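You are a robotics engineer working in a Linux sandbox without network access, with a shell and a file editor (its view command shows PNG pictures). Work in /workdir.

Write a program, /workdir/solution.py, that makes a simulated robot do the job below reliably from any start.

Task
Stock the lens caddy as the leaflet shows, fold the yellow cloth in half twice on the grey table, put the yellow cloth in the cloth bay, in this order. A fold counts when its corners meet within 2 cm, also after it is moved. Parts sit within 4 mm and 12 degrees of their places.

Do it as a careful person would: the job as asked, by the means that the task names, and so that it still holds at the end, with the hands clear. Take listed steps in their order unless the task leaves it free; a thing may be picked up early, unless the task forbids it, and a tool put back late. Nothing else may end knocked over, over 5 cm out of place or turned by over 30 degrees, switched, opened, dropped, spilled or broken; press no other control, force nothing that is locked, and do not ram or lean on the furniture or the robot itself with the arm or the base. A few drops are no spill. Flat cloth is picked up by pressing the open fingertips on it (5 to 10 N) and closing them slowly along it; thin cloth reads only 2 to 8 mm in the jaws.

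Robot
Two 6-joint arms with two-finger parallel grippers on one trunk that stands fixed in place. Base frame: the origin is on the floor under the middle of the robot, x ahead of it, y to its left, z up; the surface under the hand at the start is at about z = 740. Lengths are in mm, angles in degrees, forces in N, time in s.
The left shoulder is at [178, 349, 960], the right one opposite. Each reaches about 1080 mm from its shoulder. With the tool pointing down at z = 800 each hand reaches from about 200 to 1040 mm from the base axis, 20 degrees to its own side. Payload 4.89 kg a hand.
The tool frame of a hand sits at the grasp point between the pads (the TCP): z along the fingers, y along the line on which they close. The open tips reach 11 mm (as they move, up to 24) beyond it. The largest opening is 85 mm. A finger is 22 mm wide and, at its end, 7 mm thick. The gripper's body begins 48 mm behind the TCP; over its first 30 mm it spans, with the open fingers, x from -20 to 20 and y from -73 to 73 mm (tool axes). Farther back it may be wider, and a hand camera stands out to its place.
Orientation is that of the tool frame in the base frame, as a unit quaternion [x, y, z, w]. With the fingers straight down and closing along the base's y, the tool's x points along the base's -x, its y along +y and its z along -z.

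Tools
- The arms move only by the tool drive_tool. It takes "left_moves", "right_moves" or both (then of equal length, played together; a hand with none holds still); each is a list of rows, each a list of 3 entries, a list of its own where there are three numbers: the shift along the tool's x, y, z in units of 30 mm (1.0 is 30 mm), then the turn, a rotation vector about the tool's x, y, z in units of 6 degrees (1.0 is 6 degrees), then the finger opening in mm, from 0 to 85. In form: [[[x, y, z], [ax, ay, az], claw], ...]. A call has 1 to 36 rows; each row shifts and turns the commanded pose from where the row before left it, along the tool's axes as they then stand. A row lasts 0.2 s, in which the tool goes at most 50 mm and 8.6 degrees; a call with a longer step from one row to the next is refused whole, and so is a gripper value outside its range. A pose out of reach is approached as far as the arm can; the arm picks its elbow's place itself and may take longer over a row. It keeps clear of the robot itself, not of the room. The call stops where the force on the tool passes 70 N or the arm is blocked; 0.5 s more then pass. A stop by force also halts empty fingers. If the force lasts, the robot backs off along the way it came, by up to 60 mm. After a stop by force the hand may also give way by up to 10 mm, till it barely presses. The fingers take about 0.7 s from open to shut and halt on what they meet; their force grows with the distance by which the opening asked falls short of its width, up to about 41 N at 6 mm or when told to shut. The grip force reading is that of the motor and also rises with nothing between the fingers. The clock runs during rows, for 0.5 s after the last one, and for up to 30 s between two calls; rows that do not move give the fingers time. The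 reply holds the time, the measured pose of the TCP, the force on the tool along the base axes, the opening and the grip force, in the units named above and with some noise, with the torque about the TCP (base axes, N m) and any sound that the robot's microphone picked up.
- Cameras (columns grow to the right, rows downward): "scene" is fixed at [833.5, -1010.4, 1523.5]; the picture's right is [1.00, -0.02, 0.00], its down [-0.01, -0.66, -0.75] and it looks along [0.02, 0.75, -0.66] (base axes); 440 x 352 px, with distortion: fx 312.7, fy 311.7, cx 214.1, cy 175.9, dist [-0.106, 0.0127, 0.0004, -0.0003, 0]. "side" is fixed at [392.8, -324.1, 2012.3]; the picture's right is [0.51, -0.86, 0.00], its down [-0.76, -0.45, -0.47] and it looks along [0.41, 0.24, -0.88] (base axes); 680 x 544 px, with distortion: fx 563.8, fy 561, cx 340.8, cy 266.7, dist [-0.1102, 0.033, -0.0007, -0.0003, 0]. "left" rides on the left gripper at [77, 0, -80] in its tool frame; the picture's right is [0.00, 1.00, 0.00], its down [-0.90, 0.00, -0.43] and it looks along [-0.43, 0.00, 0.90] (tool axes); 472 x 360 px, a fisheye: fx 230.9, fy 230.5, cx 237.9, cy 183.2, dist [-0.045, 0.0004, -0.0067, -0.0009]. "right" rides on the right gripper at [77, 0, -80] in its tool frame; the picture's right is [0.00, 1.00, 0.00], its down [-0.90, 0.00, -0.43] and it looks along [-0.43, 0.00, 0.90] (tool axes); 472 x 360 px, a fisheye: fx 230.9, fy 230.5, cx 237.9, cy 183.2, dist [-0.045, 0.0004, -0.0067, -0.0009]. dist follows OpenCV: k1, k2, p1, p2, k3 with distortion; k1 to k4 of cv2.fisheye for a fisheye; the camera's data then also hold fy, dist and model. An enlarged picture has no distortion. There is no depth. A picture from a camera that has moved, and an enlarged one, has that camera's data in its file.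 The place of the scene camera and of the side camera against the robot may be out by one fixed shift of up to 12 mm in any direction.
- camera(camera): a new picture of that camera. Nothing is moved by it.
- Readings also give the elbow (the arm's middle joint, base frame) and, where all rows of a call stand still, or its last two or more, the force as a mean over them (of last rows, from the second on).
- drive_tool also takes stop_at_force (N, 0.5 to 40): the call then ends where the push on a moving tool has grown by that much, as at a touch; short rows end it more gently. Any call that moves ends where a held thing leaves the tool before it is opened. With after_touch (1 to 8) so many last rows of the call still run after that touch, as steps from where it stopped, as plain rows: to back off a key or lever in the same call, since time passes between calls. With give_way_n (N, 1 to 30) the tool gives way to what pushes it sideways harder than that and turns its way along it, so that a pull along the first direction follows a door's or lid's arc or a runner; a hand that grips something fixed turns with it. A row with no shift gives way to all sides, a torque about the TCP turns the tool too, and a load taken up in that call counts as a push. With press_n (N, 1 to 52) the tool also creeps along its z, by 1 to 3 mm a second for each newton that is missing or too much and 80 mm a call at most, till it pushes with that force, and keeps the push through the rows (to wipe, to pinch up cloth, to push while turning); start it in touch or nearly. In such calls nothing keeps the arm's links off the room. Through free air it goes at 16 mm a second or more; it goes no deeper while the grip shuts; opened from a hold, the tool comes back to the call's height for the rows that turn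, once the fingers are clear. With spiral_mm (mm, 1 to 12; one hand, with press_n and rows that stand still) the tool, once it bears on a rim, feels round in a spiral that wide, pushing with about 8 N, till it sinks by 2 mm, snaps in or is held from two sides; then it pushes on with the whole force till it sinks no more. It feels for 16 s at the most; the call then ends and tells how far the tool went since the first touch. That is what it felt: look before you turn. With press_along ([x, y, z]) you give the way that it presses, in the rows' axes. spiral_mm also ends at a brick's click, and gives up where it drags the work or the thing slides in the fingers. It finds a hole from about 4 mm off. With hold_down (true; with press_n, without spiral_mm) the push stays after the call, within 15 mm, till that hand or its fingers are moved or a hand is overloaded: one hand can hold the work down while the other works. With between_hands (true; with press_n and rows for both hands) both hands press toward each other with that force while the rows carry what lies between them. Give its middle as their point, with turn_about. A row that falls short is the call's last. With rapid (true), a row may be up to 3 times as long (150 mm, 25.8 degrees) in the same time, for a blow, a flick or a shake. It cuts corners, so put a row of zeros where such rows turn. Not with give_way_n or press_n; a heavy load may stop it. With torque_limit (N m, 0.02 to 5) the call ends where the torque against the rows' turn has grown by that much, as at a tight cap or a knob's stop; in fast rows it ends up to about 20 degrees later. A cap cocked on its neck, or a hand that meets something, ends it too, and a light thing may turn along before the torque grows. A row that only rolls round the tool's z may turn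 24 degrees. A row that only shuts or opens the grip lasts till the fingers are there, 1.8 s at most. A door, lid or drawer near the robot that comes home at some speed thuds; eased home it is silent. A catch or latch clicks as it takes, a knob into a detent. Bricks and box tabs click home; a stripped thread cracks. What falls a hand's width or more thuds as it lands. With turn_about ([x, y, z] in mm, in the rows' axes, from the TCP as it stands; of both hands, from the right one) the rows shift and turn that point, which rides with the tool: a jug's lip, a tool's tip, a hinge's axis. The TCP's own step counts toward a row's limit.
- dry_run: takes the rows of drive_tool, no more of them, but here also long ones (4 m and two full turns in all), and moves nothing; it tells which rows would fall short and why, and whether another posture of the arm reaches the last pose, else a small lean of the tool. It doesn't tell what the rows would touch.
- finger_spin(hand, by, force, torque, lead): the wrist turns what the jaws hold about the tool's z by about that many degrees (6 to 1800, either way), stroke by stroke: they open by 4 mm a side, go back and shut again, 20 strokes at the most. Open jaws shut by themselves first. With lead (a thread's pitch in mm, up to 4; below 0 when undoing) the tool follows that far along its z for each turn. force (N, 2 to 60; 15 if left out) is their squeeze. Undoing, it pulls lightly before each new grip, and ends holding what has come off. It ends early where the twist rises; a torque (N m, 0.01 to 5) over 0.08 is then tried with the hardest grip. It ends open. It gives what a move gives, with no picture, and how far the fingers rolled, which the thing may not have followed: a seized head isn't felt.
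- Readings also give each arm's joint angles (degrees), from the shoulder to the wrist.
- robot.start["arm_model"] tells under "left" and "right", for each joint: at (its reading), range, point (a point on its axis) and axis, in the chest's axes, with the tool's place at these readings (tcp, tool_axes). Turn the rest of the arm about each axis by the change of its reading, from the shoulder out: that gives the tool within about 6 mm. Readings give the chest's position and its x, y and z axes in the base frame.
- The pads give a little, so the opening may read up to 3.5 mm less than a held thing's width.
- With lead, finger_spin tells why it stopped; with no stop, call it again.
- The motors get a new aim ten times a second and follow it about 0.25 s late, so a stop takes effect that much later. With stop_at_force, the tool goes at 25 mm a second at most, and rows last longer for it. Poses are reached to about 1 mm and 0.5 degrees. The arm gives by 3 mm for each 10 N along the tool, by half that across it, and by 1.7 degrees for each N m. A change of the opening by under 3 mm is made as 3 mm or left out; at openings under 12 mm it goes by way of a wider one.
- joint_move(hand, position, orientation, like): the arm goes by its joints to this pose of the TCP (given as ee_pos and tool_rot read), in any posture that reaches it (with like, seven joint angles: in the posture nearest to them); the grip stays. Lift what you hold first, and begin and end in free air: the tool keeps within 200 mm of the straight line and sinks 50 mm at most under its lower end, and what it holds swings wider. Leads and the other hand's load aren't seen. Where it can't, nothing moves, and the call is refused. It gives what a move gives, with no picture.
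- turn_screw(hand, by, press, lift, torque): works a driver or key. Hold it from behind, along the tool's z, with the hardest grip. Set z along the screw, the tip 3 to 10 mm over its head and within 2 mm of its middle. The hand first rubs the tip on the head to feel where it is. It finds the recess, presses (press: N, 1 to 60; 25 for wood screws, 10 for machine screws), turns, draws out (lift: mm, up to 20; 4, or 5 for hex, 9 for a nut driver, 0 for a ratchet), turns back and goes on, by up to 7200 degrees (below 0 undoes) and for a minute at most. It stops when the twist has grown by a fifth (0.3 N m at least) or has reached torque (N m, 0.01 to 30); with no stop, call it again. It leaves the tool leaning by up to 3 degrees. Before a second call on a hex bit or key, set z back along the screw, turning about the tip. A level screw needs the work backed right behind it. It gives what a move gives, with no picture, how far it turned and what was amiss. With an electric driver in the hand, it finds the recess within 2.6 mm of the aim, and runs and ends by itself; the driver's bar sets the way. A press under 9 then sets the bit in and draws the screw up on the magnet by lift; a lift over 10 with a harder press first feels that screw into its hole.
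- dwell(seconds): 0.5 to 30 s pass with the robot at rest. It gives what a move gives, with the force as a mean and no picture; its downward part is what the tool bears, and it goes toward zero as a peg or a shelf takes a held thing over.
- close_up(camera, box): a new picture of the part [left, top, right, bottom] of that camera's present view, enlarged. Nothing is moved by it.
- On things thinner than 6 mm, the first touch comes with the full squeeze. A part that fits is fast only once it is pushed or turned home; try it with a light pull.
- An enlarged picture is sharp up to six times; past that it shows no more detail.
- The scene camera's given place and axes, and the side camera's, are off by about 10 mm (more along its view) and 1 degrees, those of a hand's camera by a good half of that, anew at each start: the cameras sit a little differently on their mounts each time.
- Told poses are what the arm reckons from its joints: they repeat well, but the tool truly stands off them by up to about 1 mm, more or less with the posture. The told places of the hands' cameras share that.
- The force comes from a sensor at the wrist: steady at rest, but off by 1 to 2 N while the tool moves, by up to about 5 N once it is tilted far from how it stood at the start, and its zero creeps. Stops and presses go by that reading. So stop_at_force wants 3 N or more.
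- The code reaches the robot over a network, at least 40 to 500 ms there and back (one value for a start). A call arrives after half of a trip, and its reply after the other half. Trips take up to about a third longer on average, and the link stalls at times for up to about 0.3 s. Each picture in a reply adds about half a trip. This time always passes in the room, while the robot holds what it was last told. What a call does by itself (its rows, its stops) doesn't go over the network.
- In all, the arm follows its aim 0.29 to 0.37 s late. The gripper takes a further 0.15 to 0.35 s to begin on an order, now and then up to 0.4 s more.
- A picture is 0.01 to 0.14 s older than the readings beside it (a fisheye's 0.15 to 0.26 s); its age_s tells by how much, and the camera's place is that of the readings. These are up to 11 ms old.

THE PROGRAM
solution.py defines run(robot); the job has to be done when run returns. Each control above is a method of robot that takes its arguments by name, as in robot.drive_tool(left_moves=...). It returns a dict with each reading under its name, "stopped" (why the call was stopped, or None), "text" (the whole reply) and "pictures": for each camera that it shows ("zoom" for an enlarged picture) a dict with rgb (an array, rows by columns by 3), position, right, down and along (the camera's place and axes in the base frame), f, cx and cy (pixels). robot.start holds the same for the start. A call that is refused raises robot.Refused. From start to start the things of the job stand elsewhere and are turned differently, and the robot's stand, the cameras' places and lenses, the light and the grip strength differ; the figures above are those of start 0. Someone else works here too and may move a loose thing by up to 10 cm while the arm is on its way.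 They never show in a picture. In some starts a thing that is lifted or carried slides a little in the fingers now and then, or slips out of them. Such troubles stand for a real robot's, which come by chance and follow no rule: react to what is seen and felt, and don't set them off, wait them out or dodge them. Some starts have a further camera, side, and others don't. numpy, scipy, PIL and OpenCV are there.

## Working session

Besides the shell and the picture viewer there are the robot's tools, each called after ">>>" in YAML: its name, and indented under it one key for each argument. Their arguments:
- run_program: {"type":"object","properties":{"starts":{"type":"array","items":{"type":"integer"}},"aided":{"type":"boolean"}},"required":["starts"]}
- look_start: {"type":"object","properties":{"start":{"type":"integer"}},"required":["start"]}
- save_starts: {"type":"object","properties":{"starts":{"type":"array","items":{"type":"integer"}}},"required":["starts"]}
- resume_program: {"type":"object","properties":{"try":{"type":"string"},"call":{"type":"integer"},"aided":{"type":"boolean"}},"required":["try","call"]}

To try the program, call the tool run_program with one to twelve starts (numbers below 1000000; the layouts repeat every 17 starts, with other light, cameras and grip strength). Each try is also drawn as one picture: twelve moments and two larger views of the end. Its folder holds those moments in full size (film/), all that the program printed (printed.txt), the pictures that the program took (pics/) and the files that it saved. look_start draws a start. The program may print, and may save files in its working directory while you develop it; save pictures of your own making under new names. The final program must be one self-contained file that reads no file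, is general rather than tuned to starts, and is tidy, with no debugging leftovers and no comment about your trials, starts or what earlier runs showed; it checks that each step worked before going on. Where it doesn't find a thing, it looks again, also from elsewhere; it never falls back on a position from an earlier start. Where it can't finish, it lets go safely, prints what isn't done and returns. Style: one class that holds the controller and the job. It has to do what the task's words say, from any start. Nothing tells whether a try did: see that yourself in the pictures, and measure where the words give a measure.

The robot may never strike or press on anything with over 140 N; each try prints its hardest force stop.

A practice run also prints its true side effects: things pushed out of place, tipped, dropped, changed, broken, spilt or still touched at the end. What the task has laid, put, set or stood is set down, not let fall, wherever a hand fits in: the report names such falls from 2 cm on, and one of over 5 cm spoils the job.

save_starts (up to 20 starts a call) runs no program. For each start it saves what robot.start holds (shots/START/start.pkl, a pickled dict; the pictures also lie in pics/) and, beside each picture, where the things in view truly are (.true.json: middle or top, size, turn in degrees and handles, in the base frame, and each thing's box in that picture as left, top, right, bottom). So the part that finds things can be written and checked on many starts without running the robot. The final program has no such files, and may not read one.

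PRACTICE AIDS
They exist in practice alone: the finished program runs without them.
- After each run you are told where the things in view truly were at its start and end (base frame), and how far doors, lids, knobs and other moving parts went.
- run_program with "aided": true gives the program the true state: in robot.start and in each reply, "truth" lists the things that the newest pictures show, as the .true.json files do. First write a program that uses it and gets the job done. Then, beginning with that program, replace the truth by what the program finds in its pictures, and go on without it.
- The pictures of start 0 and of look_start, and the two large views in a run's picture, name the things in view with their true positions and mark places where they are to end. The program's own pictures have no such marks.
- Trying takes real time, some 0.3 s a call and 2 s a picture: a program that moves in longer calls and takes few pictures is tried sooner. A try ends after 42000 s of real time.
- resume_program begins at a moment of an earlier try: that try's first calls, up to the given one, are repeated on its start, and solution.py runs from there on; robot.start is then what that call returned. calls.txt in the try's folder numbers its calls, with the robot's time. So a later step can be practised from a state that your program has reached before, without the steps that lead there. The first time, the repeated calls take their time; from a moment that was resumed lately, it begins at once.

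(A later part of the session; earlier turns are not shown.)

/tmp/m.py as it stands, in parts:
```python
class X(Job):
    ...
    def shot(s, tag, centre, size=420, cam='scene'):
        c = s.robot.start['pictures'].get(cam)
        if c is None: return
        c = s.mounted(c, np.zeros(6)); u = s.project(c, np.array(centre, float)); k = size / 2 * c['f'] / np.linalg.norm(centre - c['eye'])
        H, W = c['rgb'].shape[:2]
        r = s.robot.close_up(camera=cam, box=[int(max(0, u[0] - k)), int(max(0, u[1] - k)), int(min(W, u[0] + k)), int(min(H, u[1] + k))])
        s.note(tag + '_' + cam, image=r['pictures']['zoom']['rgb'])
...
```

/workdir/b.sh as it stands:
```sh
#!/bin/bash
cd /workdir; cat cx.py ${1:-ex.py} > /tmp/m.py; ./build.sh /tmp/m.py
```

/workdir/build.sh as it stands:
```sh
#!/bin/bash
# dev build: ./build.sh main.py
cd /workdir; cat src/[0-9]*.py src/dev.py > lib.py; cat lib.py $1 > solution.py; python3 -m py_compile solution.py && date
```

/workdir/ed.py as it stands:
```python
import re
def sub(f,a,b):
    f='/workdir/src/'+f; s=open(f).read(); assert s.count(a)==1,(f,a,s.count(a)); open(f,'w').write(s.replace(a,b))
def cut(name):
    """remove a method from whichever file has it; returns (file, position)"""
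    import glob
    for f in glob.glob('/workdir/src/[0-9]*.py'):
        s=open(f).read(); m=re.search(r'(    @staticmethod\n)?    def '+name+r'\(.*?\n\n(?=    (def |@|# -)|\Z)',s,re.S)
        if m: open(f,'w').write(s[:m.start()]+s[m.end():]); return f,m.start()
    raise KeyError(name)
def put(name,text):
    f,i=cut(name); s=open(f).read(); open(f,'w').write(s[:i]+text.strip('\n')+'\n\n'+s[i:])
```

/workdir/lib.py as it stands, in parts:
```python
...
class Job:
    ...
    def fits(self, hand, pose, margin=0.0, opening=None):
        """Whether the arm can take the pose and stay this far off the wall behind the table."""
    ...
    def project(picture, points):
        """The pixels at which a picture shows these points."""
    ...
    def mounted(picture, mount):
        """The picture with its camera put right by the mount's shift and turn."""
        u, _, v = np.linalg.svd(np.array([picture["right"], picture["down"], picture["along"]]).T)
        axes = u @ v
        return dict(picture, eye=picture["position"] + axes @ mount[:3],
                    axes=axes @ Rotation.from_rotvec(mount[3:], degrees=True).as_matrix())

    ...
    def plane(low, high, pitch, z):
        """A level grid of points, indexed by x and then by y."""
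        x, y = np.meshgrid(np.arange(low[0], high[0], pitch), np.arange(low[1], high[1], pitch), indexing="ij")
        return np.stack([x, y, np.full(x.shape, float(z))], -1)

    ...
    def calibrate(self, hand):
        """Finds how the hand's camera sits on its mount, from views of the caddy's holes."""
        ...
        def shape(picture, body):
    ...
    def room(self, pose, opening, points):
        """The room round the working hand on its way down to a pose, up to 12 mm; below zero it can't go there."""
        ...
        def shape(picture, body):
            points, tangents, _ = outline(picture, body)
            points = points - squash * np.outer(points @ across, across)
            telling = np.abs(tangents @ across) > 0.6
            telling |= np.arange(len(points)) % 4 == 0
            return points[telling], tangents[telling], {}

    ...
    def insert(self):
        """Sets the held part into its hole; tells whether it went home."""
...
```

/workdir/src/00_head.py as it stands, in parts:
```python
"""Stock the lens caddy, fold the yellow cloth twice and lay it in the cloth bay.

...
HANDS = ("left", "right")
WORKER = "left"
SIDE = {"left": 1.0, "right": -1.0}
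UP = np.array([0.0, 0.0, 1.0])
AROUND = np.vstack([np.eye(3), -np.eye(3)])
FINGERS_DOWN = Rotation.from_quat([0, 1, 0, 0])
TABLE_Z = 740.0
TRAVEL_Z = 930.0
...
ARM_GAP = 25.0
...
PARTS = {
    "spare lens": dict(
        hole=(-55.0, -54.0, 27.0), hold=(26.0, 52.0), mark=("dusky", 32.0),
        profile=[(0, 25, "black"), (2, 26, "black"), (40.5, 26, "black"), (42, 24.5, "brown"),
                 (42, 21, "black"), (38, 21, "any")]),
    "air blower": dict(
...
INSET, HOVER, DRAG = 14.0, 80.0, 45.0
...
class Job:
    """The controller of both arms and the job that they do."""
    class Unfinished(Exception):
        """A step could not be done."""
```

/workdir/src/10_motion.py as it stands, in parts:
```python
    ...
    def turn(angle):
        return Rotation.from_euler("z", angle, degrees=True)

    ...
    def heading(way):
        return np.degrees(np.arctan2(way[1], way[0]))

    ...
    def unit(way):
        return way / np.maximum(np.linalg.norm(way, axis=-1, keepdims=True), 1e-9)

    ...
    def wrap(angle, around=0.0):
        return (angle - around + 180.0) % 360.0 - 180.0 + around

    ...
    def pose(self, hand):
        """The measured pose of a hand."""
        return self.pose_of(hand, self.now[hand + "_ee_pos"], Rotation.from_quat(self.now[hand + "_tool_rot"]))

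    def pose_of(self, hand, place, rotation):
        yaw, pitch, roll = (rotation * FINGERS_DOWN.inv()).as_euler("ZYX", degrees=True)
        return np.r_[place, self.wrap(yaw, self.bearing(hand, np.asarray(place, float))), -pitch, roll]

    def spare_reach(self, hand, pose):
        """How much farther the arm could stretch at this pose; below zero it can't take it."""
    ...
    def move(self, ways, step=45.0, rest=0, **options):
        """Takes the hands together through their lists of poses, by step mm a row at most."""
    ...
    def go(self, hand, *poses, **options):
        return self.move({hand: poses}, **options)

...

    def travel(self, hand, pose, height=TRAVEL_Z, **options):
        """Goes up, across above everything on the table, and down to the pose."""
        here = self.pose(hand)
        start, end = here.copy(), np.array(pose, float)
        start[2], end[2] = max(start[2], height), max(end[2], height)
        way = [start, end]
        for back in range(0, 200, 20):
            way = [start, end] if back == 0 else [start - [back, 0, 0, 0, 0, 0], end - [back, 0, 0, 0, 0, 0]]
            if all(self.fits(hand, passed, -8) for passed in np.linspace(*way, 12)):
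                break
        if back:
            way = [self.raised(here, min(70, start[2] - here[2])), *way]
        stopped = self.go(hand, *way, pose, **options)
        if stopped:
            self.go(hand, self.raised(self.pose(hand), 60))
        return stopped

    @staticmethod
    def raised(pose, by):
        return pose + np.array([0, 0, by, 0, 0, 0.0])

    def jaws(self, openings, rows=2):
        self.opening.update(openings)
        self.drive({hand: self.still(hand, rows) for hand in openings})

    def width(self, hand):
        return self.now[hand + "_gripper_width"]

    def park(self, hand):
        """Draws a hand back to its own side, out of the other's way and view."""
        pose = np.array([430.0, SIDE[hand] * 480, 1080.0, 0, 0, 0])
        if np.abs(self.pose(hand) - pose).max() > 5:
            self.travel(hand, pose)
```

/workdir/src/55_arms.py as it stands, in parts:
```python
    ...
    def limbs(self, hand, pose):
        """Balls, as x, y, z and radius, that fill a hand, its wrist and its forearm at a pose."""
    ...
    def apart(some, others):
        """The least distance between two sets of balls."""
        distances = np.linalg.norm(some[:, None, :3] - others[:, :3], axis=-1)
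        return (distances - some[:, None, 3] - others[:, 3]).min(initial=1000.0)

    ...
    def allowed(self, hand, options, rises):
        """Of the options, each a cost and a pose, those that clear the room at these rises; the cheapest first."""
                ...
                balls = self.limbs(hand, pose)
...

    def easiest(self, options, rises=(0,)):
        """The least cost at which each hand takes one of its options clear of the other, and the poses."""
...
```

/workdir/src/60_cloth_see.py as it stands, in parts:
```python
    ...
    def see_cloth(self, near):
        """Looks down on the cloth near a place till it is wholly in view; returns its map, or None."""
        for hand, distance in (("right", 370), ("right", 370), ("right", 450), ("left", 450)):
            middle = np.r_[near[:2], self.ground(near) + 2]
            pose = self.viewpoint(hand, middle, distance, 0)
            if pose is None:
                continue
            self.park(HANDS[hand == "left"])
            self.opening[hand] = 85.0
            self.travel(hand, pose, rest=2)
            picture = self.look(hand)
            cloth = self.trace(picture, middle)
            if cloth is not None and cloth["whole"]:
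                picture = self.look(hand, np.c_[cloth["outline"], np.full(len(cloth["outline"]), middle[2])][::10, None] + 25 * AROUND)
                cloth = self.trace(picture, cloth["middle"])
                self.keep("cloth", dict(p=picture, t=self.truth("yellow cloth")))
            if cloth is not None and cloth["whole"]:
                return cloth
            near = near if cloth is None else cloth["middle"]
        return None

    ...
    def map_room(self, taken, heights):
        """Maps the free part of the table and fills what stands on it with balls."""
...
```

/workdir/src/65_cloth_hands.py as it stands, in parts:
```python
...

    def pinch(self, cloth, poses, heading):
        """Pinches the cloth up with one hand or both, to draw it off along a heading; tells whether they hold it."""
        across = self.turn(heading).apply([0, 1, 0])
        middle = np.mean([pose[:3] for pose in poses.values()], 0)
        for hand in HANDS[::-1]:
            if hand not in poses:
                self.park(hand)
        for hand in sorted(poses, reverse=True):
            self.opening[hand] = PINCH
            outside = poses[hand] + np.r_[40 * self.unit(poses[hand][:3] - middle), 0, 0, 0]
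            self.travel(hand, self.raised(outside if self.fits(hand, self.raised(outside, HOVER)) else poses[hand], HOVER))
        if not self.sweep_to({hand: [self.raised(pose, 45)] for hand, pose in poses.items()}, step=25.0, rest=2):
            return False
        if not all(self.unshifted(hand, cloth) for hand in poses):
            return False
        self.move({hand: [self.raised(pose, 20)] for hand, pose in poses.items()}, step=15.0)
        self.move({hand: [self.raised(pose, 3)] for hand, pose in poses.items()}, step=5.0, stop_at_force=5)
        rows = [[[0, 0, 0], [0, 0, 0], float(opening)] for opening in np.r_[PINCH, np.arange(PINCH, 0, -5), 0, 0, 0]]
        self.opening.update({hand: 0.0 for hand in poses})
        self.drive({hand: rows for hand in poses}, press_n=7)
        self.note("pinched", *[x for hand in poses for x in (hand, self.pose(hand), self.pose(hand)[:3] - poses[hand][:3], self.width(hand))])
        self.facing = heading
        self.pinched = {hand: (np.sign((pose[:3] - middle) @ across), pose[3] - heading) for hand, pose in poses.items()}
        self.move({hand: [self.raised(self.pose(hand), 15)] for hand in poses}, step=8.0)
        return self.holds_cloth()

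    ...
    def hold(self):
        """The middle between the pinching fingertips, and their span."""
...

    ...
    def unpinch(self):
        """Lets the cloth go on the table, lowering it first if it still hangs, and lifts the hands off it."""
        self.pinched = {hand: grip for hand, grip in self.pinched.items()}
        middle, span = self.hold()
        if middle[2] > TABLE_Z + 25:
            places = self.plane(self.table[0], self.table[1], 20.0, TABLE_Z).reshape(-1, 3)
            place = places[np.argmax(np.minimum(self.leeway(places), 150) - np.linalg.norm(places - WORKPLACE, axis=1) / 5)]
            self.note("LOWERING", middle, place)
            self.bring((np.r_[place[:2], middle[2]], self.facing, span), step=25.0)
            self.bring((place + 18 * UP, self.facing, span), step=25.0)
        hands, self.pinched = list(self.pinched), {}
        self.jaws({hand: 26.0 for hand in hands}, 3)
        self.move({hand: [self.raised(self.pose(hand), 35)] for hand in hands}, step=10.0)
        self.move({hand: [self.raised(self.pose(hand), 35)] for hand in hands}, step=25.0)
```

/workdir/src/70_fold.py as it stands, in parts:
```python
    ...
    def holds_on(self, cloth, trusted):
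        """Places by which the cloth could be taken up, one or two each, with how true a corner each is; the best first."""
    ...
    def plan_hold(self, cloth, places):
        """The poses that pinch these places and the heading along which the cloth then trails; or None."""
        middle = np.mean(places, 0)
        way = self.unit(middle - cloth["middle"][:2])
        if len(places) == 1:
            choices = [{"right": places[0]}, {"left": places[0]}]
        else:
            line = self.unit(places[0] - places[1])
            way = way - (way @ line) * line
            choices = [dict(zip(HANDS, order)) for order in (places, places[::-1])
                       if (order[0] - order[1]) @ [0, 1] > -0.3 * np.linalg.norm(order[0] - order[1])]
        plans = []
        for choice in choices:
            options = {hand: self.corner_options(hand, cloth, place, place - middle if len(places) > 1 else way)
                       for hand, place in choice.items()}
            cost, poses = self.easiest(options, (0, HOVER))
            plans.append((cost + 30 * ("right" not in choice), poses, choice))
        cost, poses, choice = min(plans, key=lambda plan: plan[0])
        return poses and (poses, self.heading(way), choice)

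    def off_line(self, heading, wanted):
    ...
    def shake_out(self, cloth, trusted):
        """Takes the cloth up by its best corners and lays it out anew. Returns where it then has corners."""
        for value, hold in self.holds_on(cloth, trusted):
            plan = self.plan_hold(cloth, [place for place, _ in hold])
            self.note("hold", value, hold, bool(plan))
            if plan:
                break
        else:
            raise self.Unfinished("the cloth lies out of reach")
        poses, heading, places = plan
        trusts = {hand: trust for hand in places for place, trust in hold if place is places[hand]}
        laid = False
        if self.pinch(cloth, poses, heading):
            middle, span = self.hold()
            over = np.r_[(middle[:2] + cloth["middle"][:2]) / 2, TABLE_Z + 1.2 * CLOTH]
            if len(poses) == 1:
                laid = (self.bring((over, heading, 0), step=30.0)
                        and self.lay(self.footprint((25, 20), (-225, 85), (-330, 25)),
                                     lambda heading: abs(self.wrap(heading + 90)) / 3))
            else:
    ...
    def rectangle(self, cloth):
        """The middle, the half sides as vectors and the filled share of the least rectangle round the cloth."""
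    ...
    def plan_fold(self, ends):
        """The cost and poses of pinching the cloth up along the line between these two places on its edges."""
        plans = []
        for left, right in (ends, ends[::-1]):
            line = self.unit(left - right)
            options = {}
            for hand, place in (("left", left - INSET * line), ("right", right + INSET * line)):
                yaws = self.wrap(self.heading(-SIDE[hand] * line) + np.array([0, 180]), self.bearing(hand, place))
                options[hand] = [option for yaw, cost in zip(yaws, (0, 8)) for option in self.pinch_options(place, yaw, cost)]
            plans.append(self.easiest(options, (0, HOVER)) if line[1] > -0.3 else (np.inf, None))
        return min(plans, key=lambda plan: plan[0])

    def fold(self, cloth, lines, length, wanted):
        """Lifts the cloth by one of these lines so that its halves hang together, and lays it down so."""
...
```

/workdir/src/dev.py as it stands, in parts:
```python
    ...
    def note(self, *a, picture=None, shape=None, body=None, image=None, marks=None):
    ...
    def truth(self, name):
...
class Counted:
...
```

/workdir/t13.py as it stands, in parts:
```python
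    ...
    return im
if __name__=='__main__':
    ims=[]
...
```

```bash
cd /workdir && python3 - <<'E'
import sys; sys.path.insert(0,'/workdir')
from ed import *
sub('65_cloth_hands.py','''        self.pinched = {hand: grip for hand, grip in self.pinched.items()}
''','')
sub('65_cloth_hands.py','''        self.move({hand: [self.raised(self.pose(hand), 35)] for hand in hands}, step=25.0)
''','''        self.move({hand: [self.outside(hand, self.pose(hand), self.hold_middle(hands))] for hand in hands}, step=25.0)
''')
sub('65_cloth_hands.py','''            outside = poses[hand] + np.r_[40 * self.unit(poses[hand][:3] - middle), 0, 0, 0]
            self.travel(hand, self.raised(outside if self.fits(hand, self.raised(outside, HOVER)) else poses[hand], HOVER))
''','''            self.travel(hand, self.outside(hand, poses[hand], middle, HOVER))
''')
sub('65_cloth_hands.py','''        self.move({hand: [self.outside(hand, self.pose(hand), self.hold_middle(hands))] for hand in hands}, step=25.0)
''','''        self.move({hand: [self.outside(hand, self.pose(hand), middle, HOVER - 35)] for hand in hands}, step=25.0)
''')
sub('65_cloth_hands.py','''        hands, self.pinched = list(self.pinched), {}
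''','''        middle, hands, self.pinched = self.hold()[0], list(self.pinched), {}
''')
sub('65_cloth_hands.py','''    def pinch(self, cloth''','''    def outside(self, hand, pose, middle, rise):
        """The pose raised, and drawn away from the middle between the hands as far as there is room."""
        away = np.r_[(pose[:2] - middle[:2]) / max(50.0, np.linalg.norm(pose[:2] - middle[:2])), 0, 0, 0, 0]
        options = [(-by, self.raised(pose, rise) + by * away) for by in (40, 20)]
        return next(self.allowed(hand, options, (0,)), (0, self.raised(pose, rise)))[1]

    def pinch(self, cloth''')
E
cat >> src/dev.py <<'E'


def _cl(s, tag=''):
    c = s.truth('yellow cloth')
    if not c: return None
    q = np.array(c['own_corners'])
    s.note('CL', tag, q.astype(int).tolist(), c['top_z'], c['lies_open'], 'sides', np.linalg.norm(q - np.roll(q, 1, 0), axis=1).round(), 'diag', np.linalg.norm(q[:2] - q[2:], axis=1).round())
    return q
def _shot(s, tag, centre, size=420, cams=('scene', 'side')):
    for cam in cams:
        c = s.robot.start['pictures'].get(cam)
        if c is None: continue
        c = s.mounted(c, np.zeros(6)); u = s.project(c, np.array(centre, float)); k = size / 2 * c['f'] / np.linalg.norm(centre - c['eye'])
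        H, W = c['rgb'].shape[:2]
        try: r = s.robot.close_up(camera=cam, box=[int(max(0, u[0] - k)), int(max(0, u[1] - k)), int(min(W, u[0] + k)), int(min(H, u[1] + k))])
        except s.robot.Refused: continue
        s.note(tag + '_' + cam, image=r['pictures']['zoom']['rgb'])
def _hang(s): s.cl('hang'); s.note('widths', s.width('left'), s.width('right')); s.shot('hang', s.hold()[0] - 50 * UP, 380)
Job.cl, Job.shot, Job.dev_hang, Job.dev_laid = _cl, _shot, _hang, lambda s: s.cl('laid')
def _setup(s):
    tb = s.truth('grey table'); tc = np.array(tb.get('top', tb.get('centre')))[:2]
    s.table = np.array([tc - [242, 585], tc + [242, 585]]); cd = s.truth('lens caddy')
    s.caddy = np.r_[cd['centre'][:2], TABLE_Z], s.turn(cd['yaw'])
    s.parts = {n: (np.r_[s.truth(n)['centre'][:2], TABLE_Z], Rotation.identity()) for n in PARTS if s.truth(n)}
    def taken(g):
        t = (g[..., 0] > tc[0] + 47) & (g[..., 1] < tc[1] - 160) & (g[..., 0] < tc[0] + 242) & (g[..., 1] > tc[1] - 585)
        return t
    s.map_room(taken, lambda p: np.minimum(265, (p[:, 0] - tc[0] - 40) * 1.5))
    g = s.plane(s.table[0] - 200, s.table[1] + 200, 4.0, TABLE_Z)
    for n, (f, _) in s.parts.items(): s.free = np.minimum(s.free, np.linalg.norm(g - f, axis=-1) - PARTS[n]['hole'][2] - 10)
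Job.dev_setup = _setup
E
cat > ex.py <<'E'
def main(s):
    s.dev_setup(); s.park('left'); s.note('cal', s.calibrate('right'))
    s.park('right'); s.note('cal', s.calibrate('left'))
    near, trusted = np.array(s.truth('yellow cloth')['centre']), []
    for i in range(8):
        cloth = s.see_cloth(near)
        if cloth is None: raise s.Unfinished('no cloth')
        middle, sides, full = s.rectangle(cloth); size = 2 * np.linalg.norm(sides, axis=1)
        s.cl('STATE %d' % i); s.note('RECT', size, full, cloth['area'])
        if cloth['area'] > .86 and size[0] > 232 and size[1] < 268: break
        near, trusted = s.shake_out(cloth, trusted)
    else: return
    s.note('FLAT')
    near = s.fold(cloth, [np.array([middle + d, middle - d]) for d in sides], 125, (45, 135))
    cloth = s.see_cloth(near); middle, sides, full = s.rectangle(cloth); s.cl('FOLD1'); s.note('RECT', 2 * np.linalg.norm(sides, axis=1), full, cloth['area'])
    near = s.fold(cloth, [np.array([middle + sides[0], middle - sides[0]])], 125, (90,))
    cloth = s.see_cloth(near); middle, sides, full = s.rectangle(cloth); s.cl('FOLD2'); s.note('RECT', 2 * np.linalg.norm(sides, axis=1), full, cloth['area'])
    s.park('right')
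E
cat > cx.py <<'E'

def run(robot):
    s = Job(Counted(robot))
    try: main(s)
    except Job.Unfinished as e: s.note('UNFINISHED', e)
    except Exception as e:
        import traceback; s.note('CRASH', traceback.format_exc())
E
./b.sh
cat > mock.py <<'E'
from devlib import *
import json, time
class Mock:
    Refused=Exception
    def __init__(s,n):
        s.start=dict(pickle.load(open(f'/workdir/shots/{n%17}/start.pkl','rb'))); T={}
        for f in glob.glob(f'/workdir/shots/{n%17}/pics/*.true.json'):
            t=json.load(open(f)); t=t if isinstance(t,list) else t.get('things',t)
            for x in t: T[x['name']]=x
        s.seen=T; s.now=dict(s.start); s.calls=0; s.job=None; s.worst=[99,99,99]
    def drive_tool(s,**k):
        s.calls+=1; now=dict(s.now,stopped=None,text='')
        n=len(k.get('left_moves') or k['right_moves']); assert 1<=n<=36
        for i in range(n):
            for h in HANDS:
                if h+'_moves' in k:
                    assert len(k[h+'_moves'])==n
                    d,a,g=k[h+'_moves'][i]; assert np.linalg.norm(d)*30<=50 and np.linalg.norm(a)*6<=8.6,(d,a)
                    R=Rotation.from_quat(now[h+'_tool_rot']); now[h+'_ee_pos']=now[h+'_ee_pos']+R.apply(np.array(d)*30.); now[h+'_tool_rot']=(R*Rotation.from_rotvec(np.array(a)*6.,degrees=True)).as_quat(); now[h+'_gripper_width']=max(g,1.5)
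            j=s.job; P={h:j.pose_of(h,now[h+'_ee_pos'],Rotation.from_quat(now[h+'_tool_rot'])) for h in HANDS}; B={h:j.limbs(h,P[h]) for h in HANDS}
            s.worst=np.minimum(s.worst,[j.apart(*B.values()),min(j.apart(b,j.clutter) for b in B.values()),min(j.spare_reach(h,P[h]) for h in HANDS)])
            now['time_s']+=.2
            if k.get('stop_at_force')==3.5 and np.linalg.norm(now['left_ee_pos']-now['right_ee_pos'])>225: now['stopped']='force'; break
        now['time_s']+=.8; s.now=now; return now
def mjob(n,verbose=False,stocked=True):
    r=Mock(n); j=Job(r); r.job=j
    j.note=(lambda *a,**k:print(*[np.round(x,1) if isinstance(x,(float,np.ndarray)) else x for x in a])) if verbose else (lambda *a,**k:None); j.keep=lambda *a,**k:None
    if stocked:
        cd=r.seen['lens caddy']
        for nm,p in PARTS.items(): r.seen[nm]=dict(centre=np.array(cd['centre'])+j.turn(cd['yaw']).apply([*p['hole'][:2],0]))
    j.dev_setup(); j.unshifted=lambda *a:True; j.dev_hang=j.dev_laid=lambda:None; j.park('left'); j.park('right'); r.worst=[99,99,99]
    return j
def synth(j,poly):
    poly=np.array(poly,float)[:,:2]; mid=np.r_[poly.mean(0),742.]; g=j.plane(mid-280,mid+280,1.,742)
    m=np.zeros(g.shape[:2],np.uint8); cv2.fillPoly(m,[np.round(poly-g[0,0,:2])[:,::-1].astype(np.int32)],1); m=m>0
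    o=np.concatenate([np.linspace(a,b,int(np.linalg.norm(a-b)),endpoint=False) for a,b in zip(poly,np.roll(poly,-1,0))])
    return dict(origin=g[0,0,:2],depth=ndimage.distance_transform_edt(m)-ndimage.distance_transform_edt(~m),rough=0.*m,outline=o,middle=g[m].mean(0),area=m.sum()/62500,whole=True)
def spy(j):
    u=j.unpinch
    def f(): j.last=(j.hold(),j.facing); u()
    j.unpinch=f
def laid(j,pts):
    (m,sp),h=j.last; return m[:2]+j.turn(h).apply(np.c_[pts,np.zeros(len(pts))])[:,:2]
if __name__=='__main__':
  for n in map(int,sys.argv[2:]):
    j=mjob(n,sys.argv[1]=='v'); spy(j); t=time.time(); out=[]
    def rep(tag): (m,sp),h=j.last; out.append('%s %s h%d w%s'%(tag,m[:2].astype(int),h,np.array(j.robot.worst).astype(int))); j.robot.worst=[99,99,99]
    c=np.array(j.robot.seen['yellow cloth']['centre'])[:2]
    j.shake_out(synth(j,c+[[-30,-110],[30,-110],[30,110],[-30,110]]),[]); rep('one')
    j.shake_out(synth(j,laid(j,[[20,0],[-225,80],[-260,30],[-330,0],[-260,-40],[-200,-60]])),[]); rep('two')
    j.shake_out(synth(j,laid(j,[[15,125],[-235,125],[-235,-125],[-100,-125],[15,-60]])),[]); rep('two')
    cl=synth(j,laid(j,[[15,125],[-235,125],[-235,-125],[15,-125]])); middle,sides,_=j.rectangle(cl)
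    j.fold(cl,[np.array([middle+d,middle-d]) for d in sides],125,(45,135)); rep('f1')
    cl=synth(j,laid(j,[[10,125],[-115,125],[-115,-125],[10,-125]])); middle,sides,_=j.rectangle(cl)
    j.fold(cl,[np.array([middle+sides[0],middle-sides[0]])],125,(90,)); rep('f2')
    print(n,j.table[0].astype(int),'cpu %d sim %d'%(time.time()-t,j.now['time_s']),*out,sep=' | ')
E
python3 mock.py v 1 2>&1 | cut -c1-260
```

```text
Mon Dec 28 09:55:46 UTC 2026
corners ([579.0, -373.0], 90, 1.0, 1.0) ([639.0, -373.0], 90, 1.0, 1.0) ([639.0, -153.0], 90, 1.0, 1.0) ([579.0, -153.0], 90, 1.0, 1.0)
hold 1.2 [(array([ 579., -373.]), np.float64(1.0)), (array([ 579., -153.]), np.float64(1.0))] True
pinched left [ 603.  -163.   767.2  -82.8   -0.     0. ] [ 0. -0.  3.] 1.5 right [ 603.  -363.   767.2   95.3   -0.     0. ] [ 0. -0.  3.] 1.5
stop force
stretched 225.0 [0.0, 0.0, 0.0] [0.0, 0.0, 0.0] 1.5 1.5
lay plan 30.3 (array([ 505., -128.,  746.]), np.float64(180.0), np.float64(217.0))
corners ([485.0, -128.0], 33, 0.0, 0.8) ([730.0, -208.0], 106, 0.6, 0.6) ([835.0, -128.0], 52, 0.1, 0.8)
hold 1.0 [(array([ 485., -128.]), np.float64(0.8)), (array([ 730., -208.]), np.float64(0.6087461086091932))] True
pinched left [ 523.  -128.   767.2  -86.1   -0.     0. ] [0. 0. 3.] 1.5 right [ 729.6 -185.5  767.5  126.6    8.    -0. ] [-0.  0.  3.] 1.5
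stop force
stretched 226.6 [0.0, 0.0, 0.0] [0.0, 0.0, 0.0] 1.5 1.5
lay plan 32.2 (array([ 505., -128.,  746.]), np.float64(-180.0), np.float64(218.60454929017018))
corners ([490.0, -253.0], 90, 1.0, 1.0) ([740.0, -253.0], 90, 1.0, 1.0) ([740.0, -3.0], 90, 1.0, 1.0) ([490.0, -68.0], 119, 0.2, 0.2)
hold 1.2 [(array([ 490., -253.]), np.float64(1.0)), (array([ 740., -253.]), np.float64(1.0))] True
pinched left [ 500.6 -229.   767.5   -2.8    8.     0. ] [0. 0. 3.] 1.5 right [ 720.  -235.   767.2 -132.2   -0.     0. ] [-0.  0.  3.] 1.5
stop force
stretched 226.0 [0.0, 0.0, 0.0] [0.0, 0.0, 0.0] 1.5 1.5
lay plan 32.0 (array([ 505., -128.,  746.]), np.float64(-180.0), np.float64(218.00765198605933))
fold plan 0.0 {'left': array([ 726. , -128. ,  764.2, -180. ,    0. ,    0. ]), 'right': array([ 504. , -128. ,  764.2,    0. ,    0. ,    0. ])}
pinched left [ 726.  -128.   767.2 -180.    -0.     0. ] [ 0. -0.  3.] 1.5 right [ 504.  -128.   767.2    0.    -0.     0. ] [-0.  0.  3.] 1.5
lay plan 20.8 (array([ 661., -152.,  746.]), np.float64(-45.0), np.float64(222.00000000000006))
fold plan 8.0 {'left': array([589.58, -80.58, 764.2 , -45.  ,   0.  ,   0.  ]), 'right': array([ 660.61, -151.61,  764.95,  135.  ,   24.  ,    0.  ])}
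pinched left [589.6 -80.6 767.2 -45.   -0.    0. ] [-0.  0.  3.] 1.5 right [ 660.6 -151.6  768.   135.    24.     0. ] [0. 0. 3.] 1.5
lay plan 16.2 (array([601., -32., 746.]), np.float64(0.0), np.float64(90.60961507412705))
1 | [ 457 -740] | cpu 2 sim 186 | one [ 504 -128] h180 w[83 52  3] | two [ 505 -128] h-180 w[28 10 20] | two [ 504 -128] h-180 w[31 24  1] | f1 [ 661 -152] h-45 w[29 42 -4] | f2 [601 -32] h0 w[30  4 40]
```

```bash
cd /workdir && python3 - <<'E'
import sys; sys.path.insert(0,'/workdir')
from ed import *
sub('70_fold.py','''            plans.append(self.easiest(options, (0, HOVER)) if line[1] > -0.3 else (np.inf, None))
''','''            cost, poses = self.easiest(options, (0, HOVER)) if line[1] > -0.3 else (np.inf, None)
            plans.append((cost + abs(self.wrap(self.heading(line) - 90)) / 6, poses))
''')
E
sed -i 's/j.shake_out(synth(j,c+\[\[-30,-110\],\[30,-110\],\[30,110\],\[-30,110\]\]),\[\])/j.shake_out(synth(j,c+[[0,-120],[35,-80],[35,40],[0,110],[-35,40],[-35,-80]]),[])/' mock.py; ./b.sh; python3 mock.py q $(seq 0 16) 2>&1 | cut -c1-260 | sed 's/  */ /g'
```

```text
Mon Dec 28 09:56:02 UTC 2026
0 | [ 607 -640] | cpu 2 sim 178 | one [ 715 -268] h-90 w[99 30 17] | two [ 883 -160] h-30 w[98 32 1] | two [ 883 -160] h-30 w[-77 7 -5] | f1 [ 811 -136] h-44 w[66 31 -7] | f2 [751 -4] h0 w[ 9 5 -16]
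1 | [ 457 -740] | cpu 2 sim 170 | one [ 565 -284] h-90 w[99 79 87] | two [ 769 -139] h0 w[64 5 72] | two [ 505 -128] h180 w[26 14 5] | f1 [ 661 -152] h-45 w[70 19 58] | f2 [601 -31] h0 w[30 4 40]
2 | [ 507 -740] | cpu 2 sim 173 | one [ 614 -284] h-90 w[99 75 56] | two [819 -91] h0 w[99 16 53] | two [819 -92] h0 w[-60 8 2] | f1 [ 711 -140] h-45 w[84 6 23] | f2 [651 -20] h0 w[30 7 5]
3 | [ 557 -640] | cpu 2 sim 175 | one [ 665 -232] h-90 w[99 58 23] | two [ 833 -160] h-30 w[76 32 1] | two [ 833 -160] h-30 w[-58 17 -10] | f1 [761 -3] h45 w[62 17 9] | f2 [700 -15] h0 w[29 12 23]
4 | [ 407 -690] | cpu 2 sim 172 | one [ 515 -234] h-90 w[99 89 84] | two [719 -41] h0 w[98 18 99] | two [719 -42] h0 w[-49 8 36] | f1 [611 -90] h-45 w[82 9 99] | f2 [551 -5] h0 w[28 2 99]
5 | [ 557 -740] | cpu 2 sim 169 | one [ 665 -284] h-90 w[99 66 23] | two [869 -80] h0 w[99 21 13] | two [605 -80] h180 w[41 14 0] | f1 [ 761 -128] h-45 w[70 3 -4] | f2 [701 -20] h0 w[ 22 6 -18]
6 | [ 557 -690] | cpu 2 sim 175 | one [ 665 -318] h-90 w[99 59 42] | two [ 833 -222] h-30 w[99 43 3] | two [ 833 -222] h-29 w[-13 13 1] | f1 [ 761 -101] h45 w[34 7 -9] | f2 [701 -89] h0 w[29 13 8]
7 | [ 407 -790] | cpu 2 sim 169 | one [ 515 -322] h-90 w[99 85 99] | two [ 719 -130] h0 w[98 14 99] | two [ 455 -129] h180 w[27 10 13] | f1 [ 611 -178] h-45 w[70 9 84] | f2 [551 -58] h0 w[30 2 65]
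8 | [ 457 -640] | cpu 2 sim 176 | one [ 565 -184] h-90 w[99 84 22] | two [769 -64] h-14 w[89 4 83] | two [769 -64] h0 w[-59 2 8] | f1 [661 32] h45 w[70 13 99] | f2 [601 -4] h0 w[29 20 98]
9 | [ 457 -790] | cpu 2 sim 170 | one [ 565 -418] h-90 w[99 70 99] | two [ 769 -214] h0 w[30 2 30] | two [ 505 -214] h180 w[33 27 -2] | f1 [ 660 -262] h-45 w[99 5 -2] | f2 [ 601 -142] h0 w[ 20 4 -17]
10 | [ 507 -740] | cpu 2 sim 167 | one [ 615 -272] h-90 w[99 84 49] | two [819 -67] h0 w[99 11 64] | two [555 -67] h180 w[28 8 0] | f1 [ 711 -116] h-45 w[81 4 34] | f2 [651 -7] h0 w[30 5 17]
11 | [ 507 -740] | cpu 2 sim 175 | one [ 615 -128] h-90 w[99 41 7] | two [ 783 -272] h-29 w[99 11 0] | two [ 783 -272] h-30 w[-21 11 -10] | f1 [ 711 -139] h45 w[30 11 -6] | f2 [651 40] h0 w[29 5 26]
12 | [ 557 -790] | cpu 2 sim 170 | one [ 664 -286] h-90 w[99 30 24] | two [ 833 -202] h44 w[25 -3 8] | two [ 592 -274] h179 w[76 20 -6] | f1 [ 761 -117] h45 w[46 27 23] | f2 [701 -69] h0 w[29 3 0]
13 | [ 557 -690] | cpu 2 sim 168 | one [ 664 -234] h-90 w[99 79 14] | two [869 -42] h0 w[93 22 30] | two [605 -41] h180 w[25 25 1] | f1 [761 -5] h45 w[66 2 40] | f2 [701 -6] h0 w[29 10 23]
14 | [ 557 -740] | cpu 2 sim 169 | one [ 665 -284] h-90 w[99 71 23] | two [869 -92] h0 w[99 29 8] | two [605 -92] h180 w[28 12 0] | f1 [ 761 -128] h-45 w[81 10 -3] | f2 [701 -20] h0 w[ 4 4 -18]
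15 | [ 557 -790] | cpu 2 sim 182 | one [ 665 -346] h-90 w[99 30 57] | two [ 845 -298] h-29 w[67 10 0] | two [ 845 -298] h-30 w[-5 20 -5] | f1 [ 761 -166] h45 w[27 16 2] | f2 [701 2] h0 w[27 20 -1]
16 | [ 507 -690] | cpu 2 sim 172 | one [ 615 -246] h-90 w[99 86 33] | two [819 -42] h0 w[99 28 75] | two [819 -41] h0 w[-68 19 4] | f1 [711 -78] h-45 w[76 7 52] | f2 [651 -6] h0 w[22 5 35]
```

```bash
cd /workdir && python3 - <<'E'
import sys; sys.path.insert(0,'/workdir')
from ed import *
put('travel','''
    def travel(self, hand, pose, height=TRAVEL_Z, **options):
        """Goes up, across above everything on the table and round the other arm, and down to the pose."""
        here, other = self.pose(hand), self.limbs(OTHER[hand], self.pose(OTHER[hand]))
        ends = np.array([here, pose], float)
        ends[:, 2] = np.maximum(ends[:, 2], height)
        close = np.linalg.norm(ends[:, :2] - other[0, :2], axis=1) < 400
        ways = []
        for back, aside in sorted(product(range(0, 200, 20), (0, 120, 240)), key=sum):
            way = list(ends - [back, 0, 0, 0, 0, 0])
            if aside:
                way = [way[0], *(way + np.outer(close, [0, SIDE[hand] * aside, 0, 0, 0, 0])), way[1]]
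            passed = np.vstack([np.linspace(*leg, 12) for leg in zip(way, way[1:])])
            if all(self.fits(hand, between, -8) for between in passed):
                gap = min(self.apart(self.limbs(hand, between), other) for between in passed)
                ways.append((gap, back, way))
                if gap > ARM_GAP:
                    break
        _, back, way = max(ways, key=lambda way: way[0], default=(0, 180, list(ends - [180, 0, 0, 0, 0, 0])))
        if back:
            way = [self.raised(here, min(70, ends[0, 2] - here[2])), *way]
        stopped = self.go(hand, *way, pose, **options)
        if stopped:
            self.go(hand, self.raised(self.pose(hand), 60))
        return stopped
''')
sub('00_head.py','''SIDE = {"left": 1.0, "right": -1.0}
''','''SIDE = {"left": 1.0, "right": -1.0}
OTHER = {"left": "right", "right": "left"}
''')
sub('60_cloth_see.py','self.park(HANDS[hand == "left"])','self.park(OTHER[hand])')
sub('70_fold.py','''            plans.append((cost + 30 * ("right" not in choice), poses, choice))
        cost, poses, choice = min(plans, key=lambda plan: plan[0])
        return poses and (poses, self.heading(way), choice)
''','''            if len(choice) > 1:
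                cost += abs(self.wrap(self.heading(choice["left"] - choice["right"]) - 100)) / 4
            plans.append((cost + 30 * ("right" not in choice), poses, self.heading(way), choice))
        return min(plans, key=lambda plan: plan[0])
''')
sub('70_fold.py','''"""The poses that pinch these places and the heading along which the cloth then trails; or None."""''','''"""The cost of pinching these places, the poses, the heading that the cloth trails, and each hand's place."""''')
sub('70_fold.py','''        for value, hold in self.holds_on(cloth, trusted):
            plan = self.plan_hold(cloth, [place for place, _ in hold])
            self.note("hold", value, hold, bool(plan))
            if plan:
                break
        else:
            raise self.Unfinished("the cloth lies out of reach")
        poses, heading, places = plan
        trusts = {hand: trust for hand in places for place, trust in hold if place is places[hand]}
''','''        best, poses = -np.inf, None
        for value, hold in self.holds_on(cloth, trusted):
            if value > best + 0.02:
                cost, *plan = self.plan_hold(cloth, [place for place, _ in hold])
                self.note("hold", value, cost, *[x for h in hold for x in (h[0].round(), float(h[1]))])
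                if value - cost / 400 > best:
                    best, (poses, heading, places) = value - cost / 400, plan
                    trusts = {hand: trust for hand in places for place, trust in hold if place is places[hand]}
        if poses is None:
            raise self.Unfinished("the cloth lies out of reach")
''')
E
./b.sh; python3 mock.py q $(seq 0 16) 2>&1 | cut -c1-260 | sed 's/  */ /g'
```

```text
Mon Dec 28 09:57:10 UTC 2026
0 | [ 607 -640] | cpu 2 sim 170 | one [ 715 -268] h-90 w[99 30 17] | two [ 883 -160] h-30 w[98 32 1] | two [ 643 -100] h179 w[99 4 -5] | f1 [811 -51] h45 w[42 6 26] | f2 [751 -15] h0 w[20 0 -6]
1 | [ 457 -740] | cpu 2 sim 168 | one [ 565 -284] h-90 w[99 79 87] | two [ 769 -139] h0 w[64 5 72] | two [ 505 -127] h180 w[99 28 4] | f1 [ 661 -152] h-45 w[70 19 58] | f2 [601 -32] h0 w[30 4 40]
2 | [ 507 -740] | cpu 2 sim 168 | one [ 614 -284] h-90 w[99 75 56] | two [819 -91] h0 w[99 16 53] | two [554 -91] h180 w[99 25 12] | f1 [ 711 -140] h-45 w[84 7 23] | f2 [651 -19] h0 w[30 7 5]
3 | [ 557 -640] | cpu 2 sim 167 | one [ 665 -232] h-90 w[99 58 23] | two [ 833 -160] h-30 w[76 32 1] | two [592 -99] h180 w[ 99 5 -10] | f1 [761 -3] h45 w[62 17 41] | f2 [701 -15] h0 w[29 12 23]
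4 | [ 407 -690] | cpu 2 sim 166 | one [ 515 -234] h-90 w[99 89 84] | two [719 -41] h0 w[98 18 99] | two [455 -42] h180 w[99 23 61] | f1 [611 -90] h-45 w[82 5 99] | f2 [551 -5] h0 w[28 2 99]
5 | [ 557 -740] | cpu 2 sim 166 | one [ 665 -284] h-90 w[99 66 23] | two [869 -80] h0 w[99 21 13] | two [604 -79] h180 w[99 23 2] | f1 [ 761 -128] h-45 w[70 3 -4] | f2 [701 -20] h0 w[ 22 6 -18]
6 | [ 557 -690] | cpu 2 sim 166 | one [ 665 -318] h-90 w[99 59 42] | two [ 833 -222] h-30 w[99 43 3] | two [ 593 -149] h180 w[99 2 6] | f1 [ 761 -101] h45 w[34 7 90] | f2 [701 -90] h0 w[29 13 8]
7 | [ 407 -790] | cpu 2 sim 168 | one [ 515 -322] h-90 w[99 85 99] | two [ 719 -130] h0 w[98 14 99] | two [ 455 -130] h180 w[99 21 24] | f1 [ 611 -178] h-45 w[70 9 84] | f2 [551 -57] h0 w[30 2 65]
8 | [ 457 -640] | cpu 2 sim 169 | one [ 565 -184] h-90 w[99 84 22] | two [769 -64] h-14 w[89 4 83] | two [505 -40] h180 w[99 14 26] | f1 [661 31] h45 w[70 13 99] | f2 [601 -4] h0 w[29 20 98]
9 | [ 457 -790] | cpu 2 sim 170 | one [ 565 -418] h-90 w[99 70 99] | two [ 769 -214] h0 w[30 2 30] | two [ 505 -213] h180 w[99 22 14] | f1 [ 661 -262] h-45 w[99 5 -2] | f2 [ 601 -142] h0 w[ 20 4 -17]
10 | [ 507 -740] | cpu 2 sim 165 | one [ 615 -272] h-90 w[99 84 49] | two [819 -67] h0 w[99 11 64] | two [554 -68] h180 w[99 17 1] | f1 [ 711 -116] h-45 w[81 4 34] | f2 [651 -7] h0 w[30 5 17]
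11 | [ 507 -740] | cpu 2 sim 168 | one [ 615 -128] h-90 w[99 41 7] | two [ 783 -272] h-29 w[99 11 0] | two [ 542 -224] h180 w[ 99 6 -10] | f1 [ 711 -140] h45 w[30 11 92] | f2 [651 39] h0 w[29 5 26]
12 | [ 557 -790] | cpu 2 sim 170 | one [ 664 -286] h-90 w[99 30 24] | two [ 833 -202] h44 w[25 -3 8] | two [ 593 -274] h-180 w[40 20 -6] | f1 [ 761 -118] h45 w[46 27 23] | f2 [701 -70] h0 w[29 3 0]
13 | [ 557 -690] | cpu 2 sim 166 | one [ 664 -234] h-90 w[99 79 14] | two [869 -42] h0 w[93 22 30] | two [605 -42] h180 w[99 26 1] | f1 [761 -5] h45 w[66 2 40] | f2 [701 -5] h0 w[29 10 23]
14 | [ 557 -740] | cpu 2 sim 167 | one [ 665 -284] h-90 w[99 71 23] | two [869 -92] h0 w[99 29 8] | two [605 -91] h180 w[99 8 1] | f1 [ 761 -128] h-45 w[81 10 -3] | f2 [701 -20] h0 w[ 4 4 -18]
15 | [ 557 -790] | cpu 2 sim 171 | one [ 665 -346] h-90 w[99 30 57] | two [ 845 -298] h-29 w[67 10 0] | two [ 593 -249] h180 w[77 8 0] | f1 [ 761 -166] h45 w[40 9 39] | f2 [701 2] h0 w[27 20 -1]
16 | [ 507 -690] | cpu 2 sim 166 | one [ 615 -246] h-90 w[99 86 33] | two [819 -42] h0 w[99 28 75] | two [555 -42] h180 w[99 9 8] | f1 [711 -78] h-45 w[76 6 52] | f2 [651 -6] h0 w[22 5 35]
```

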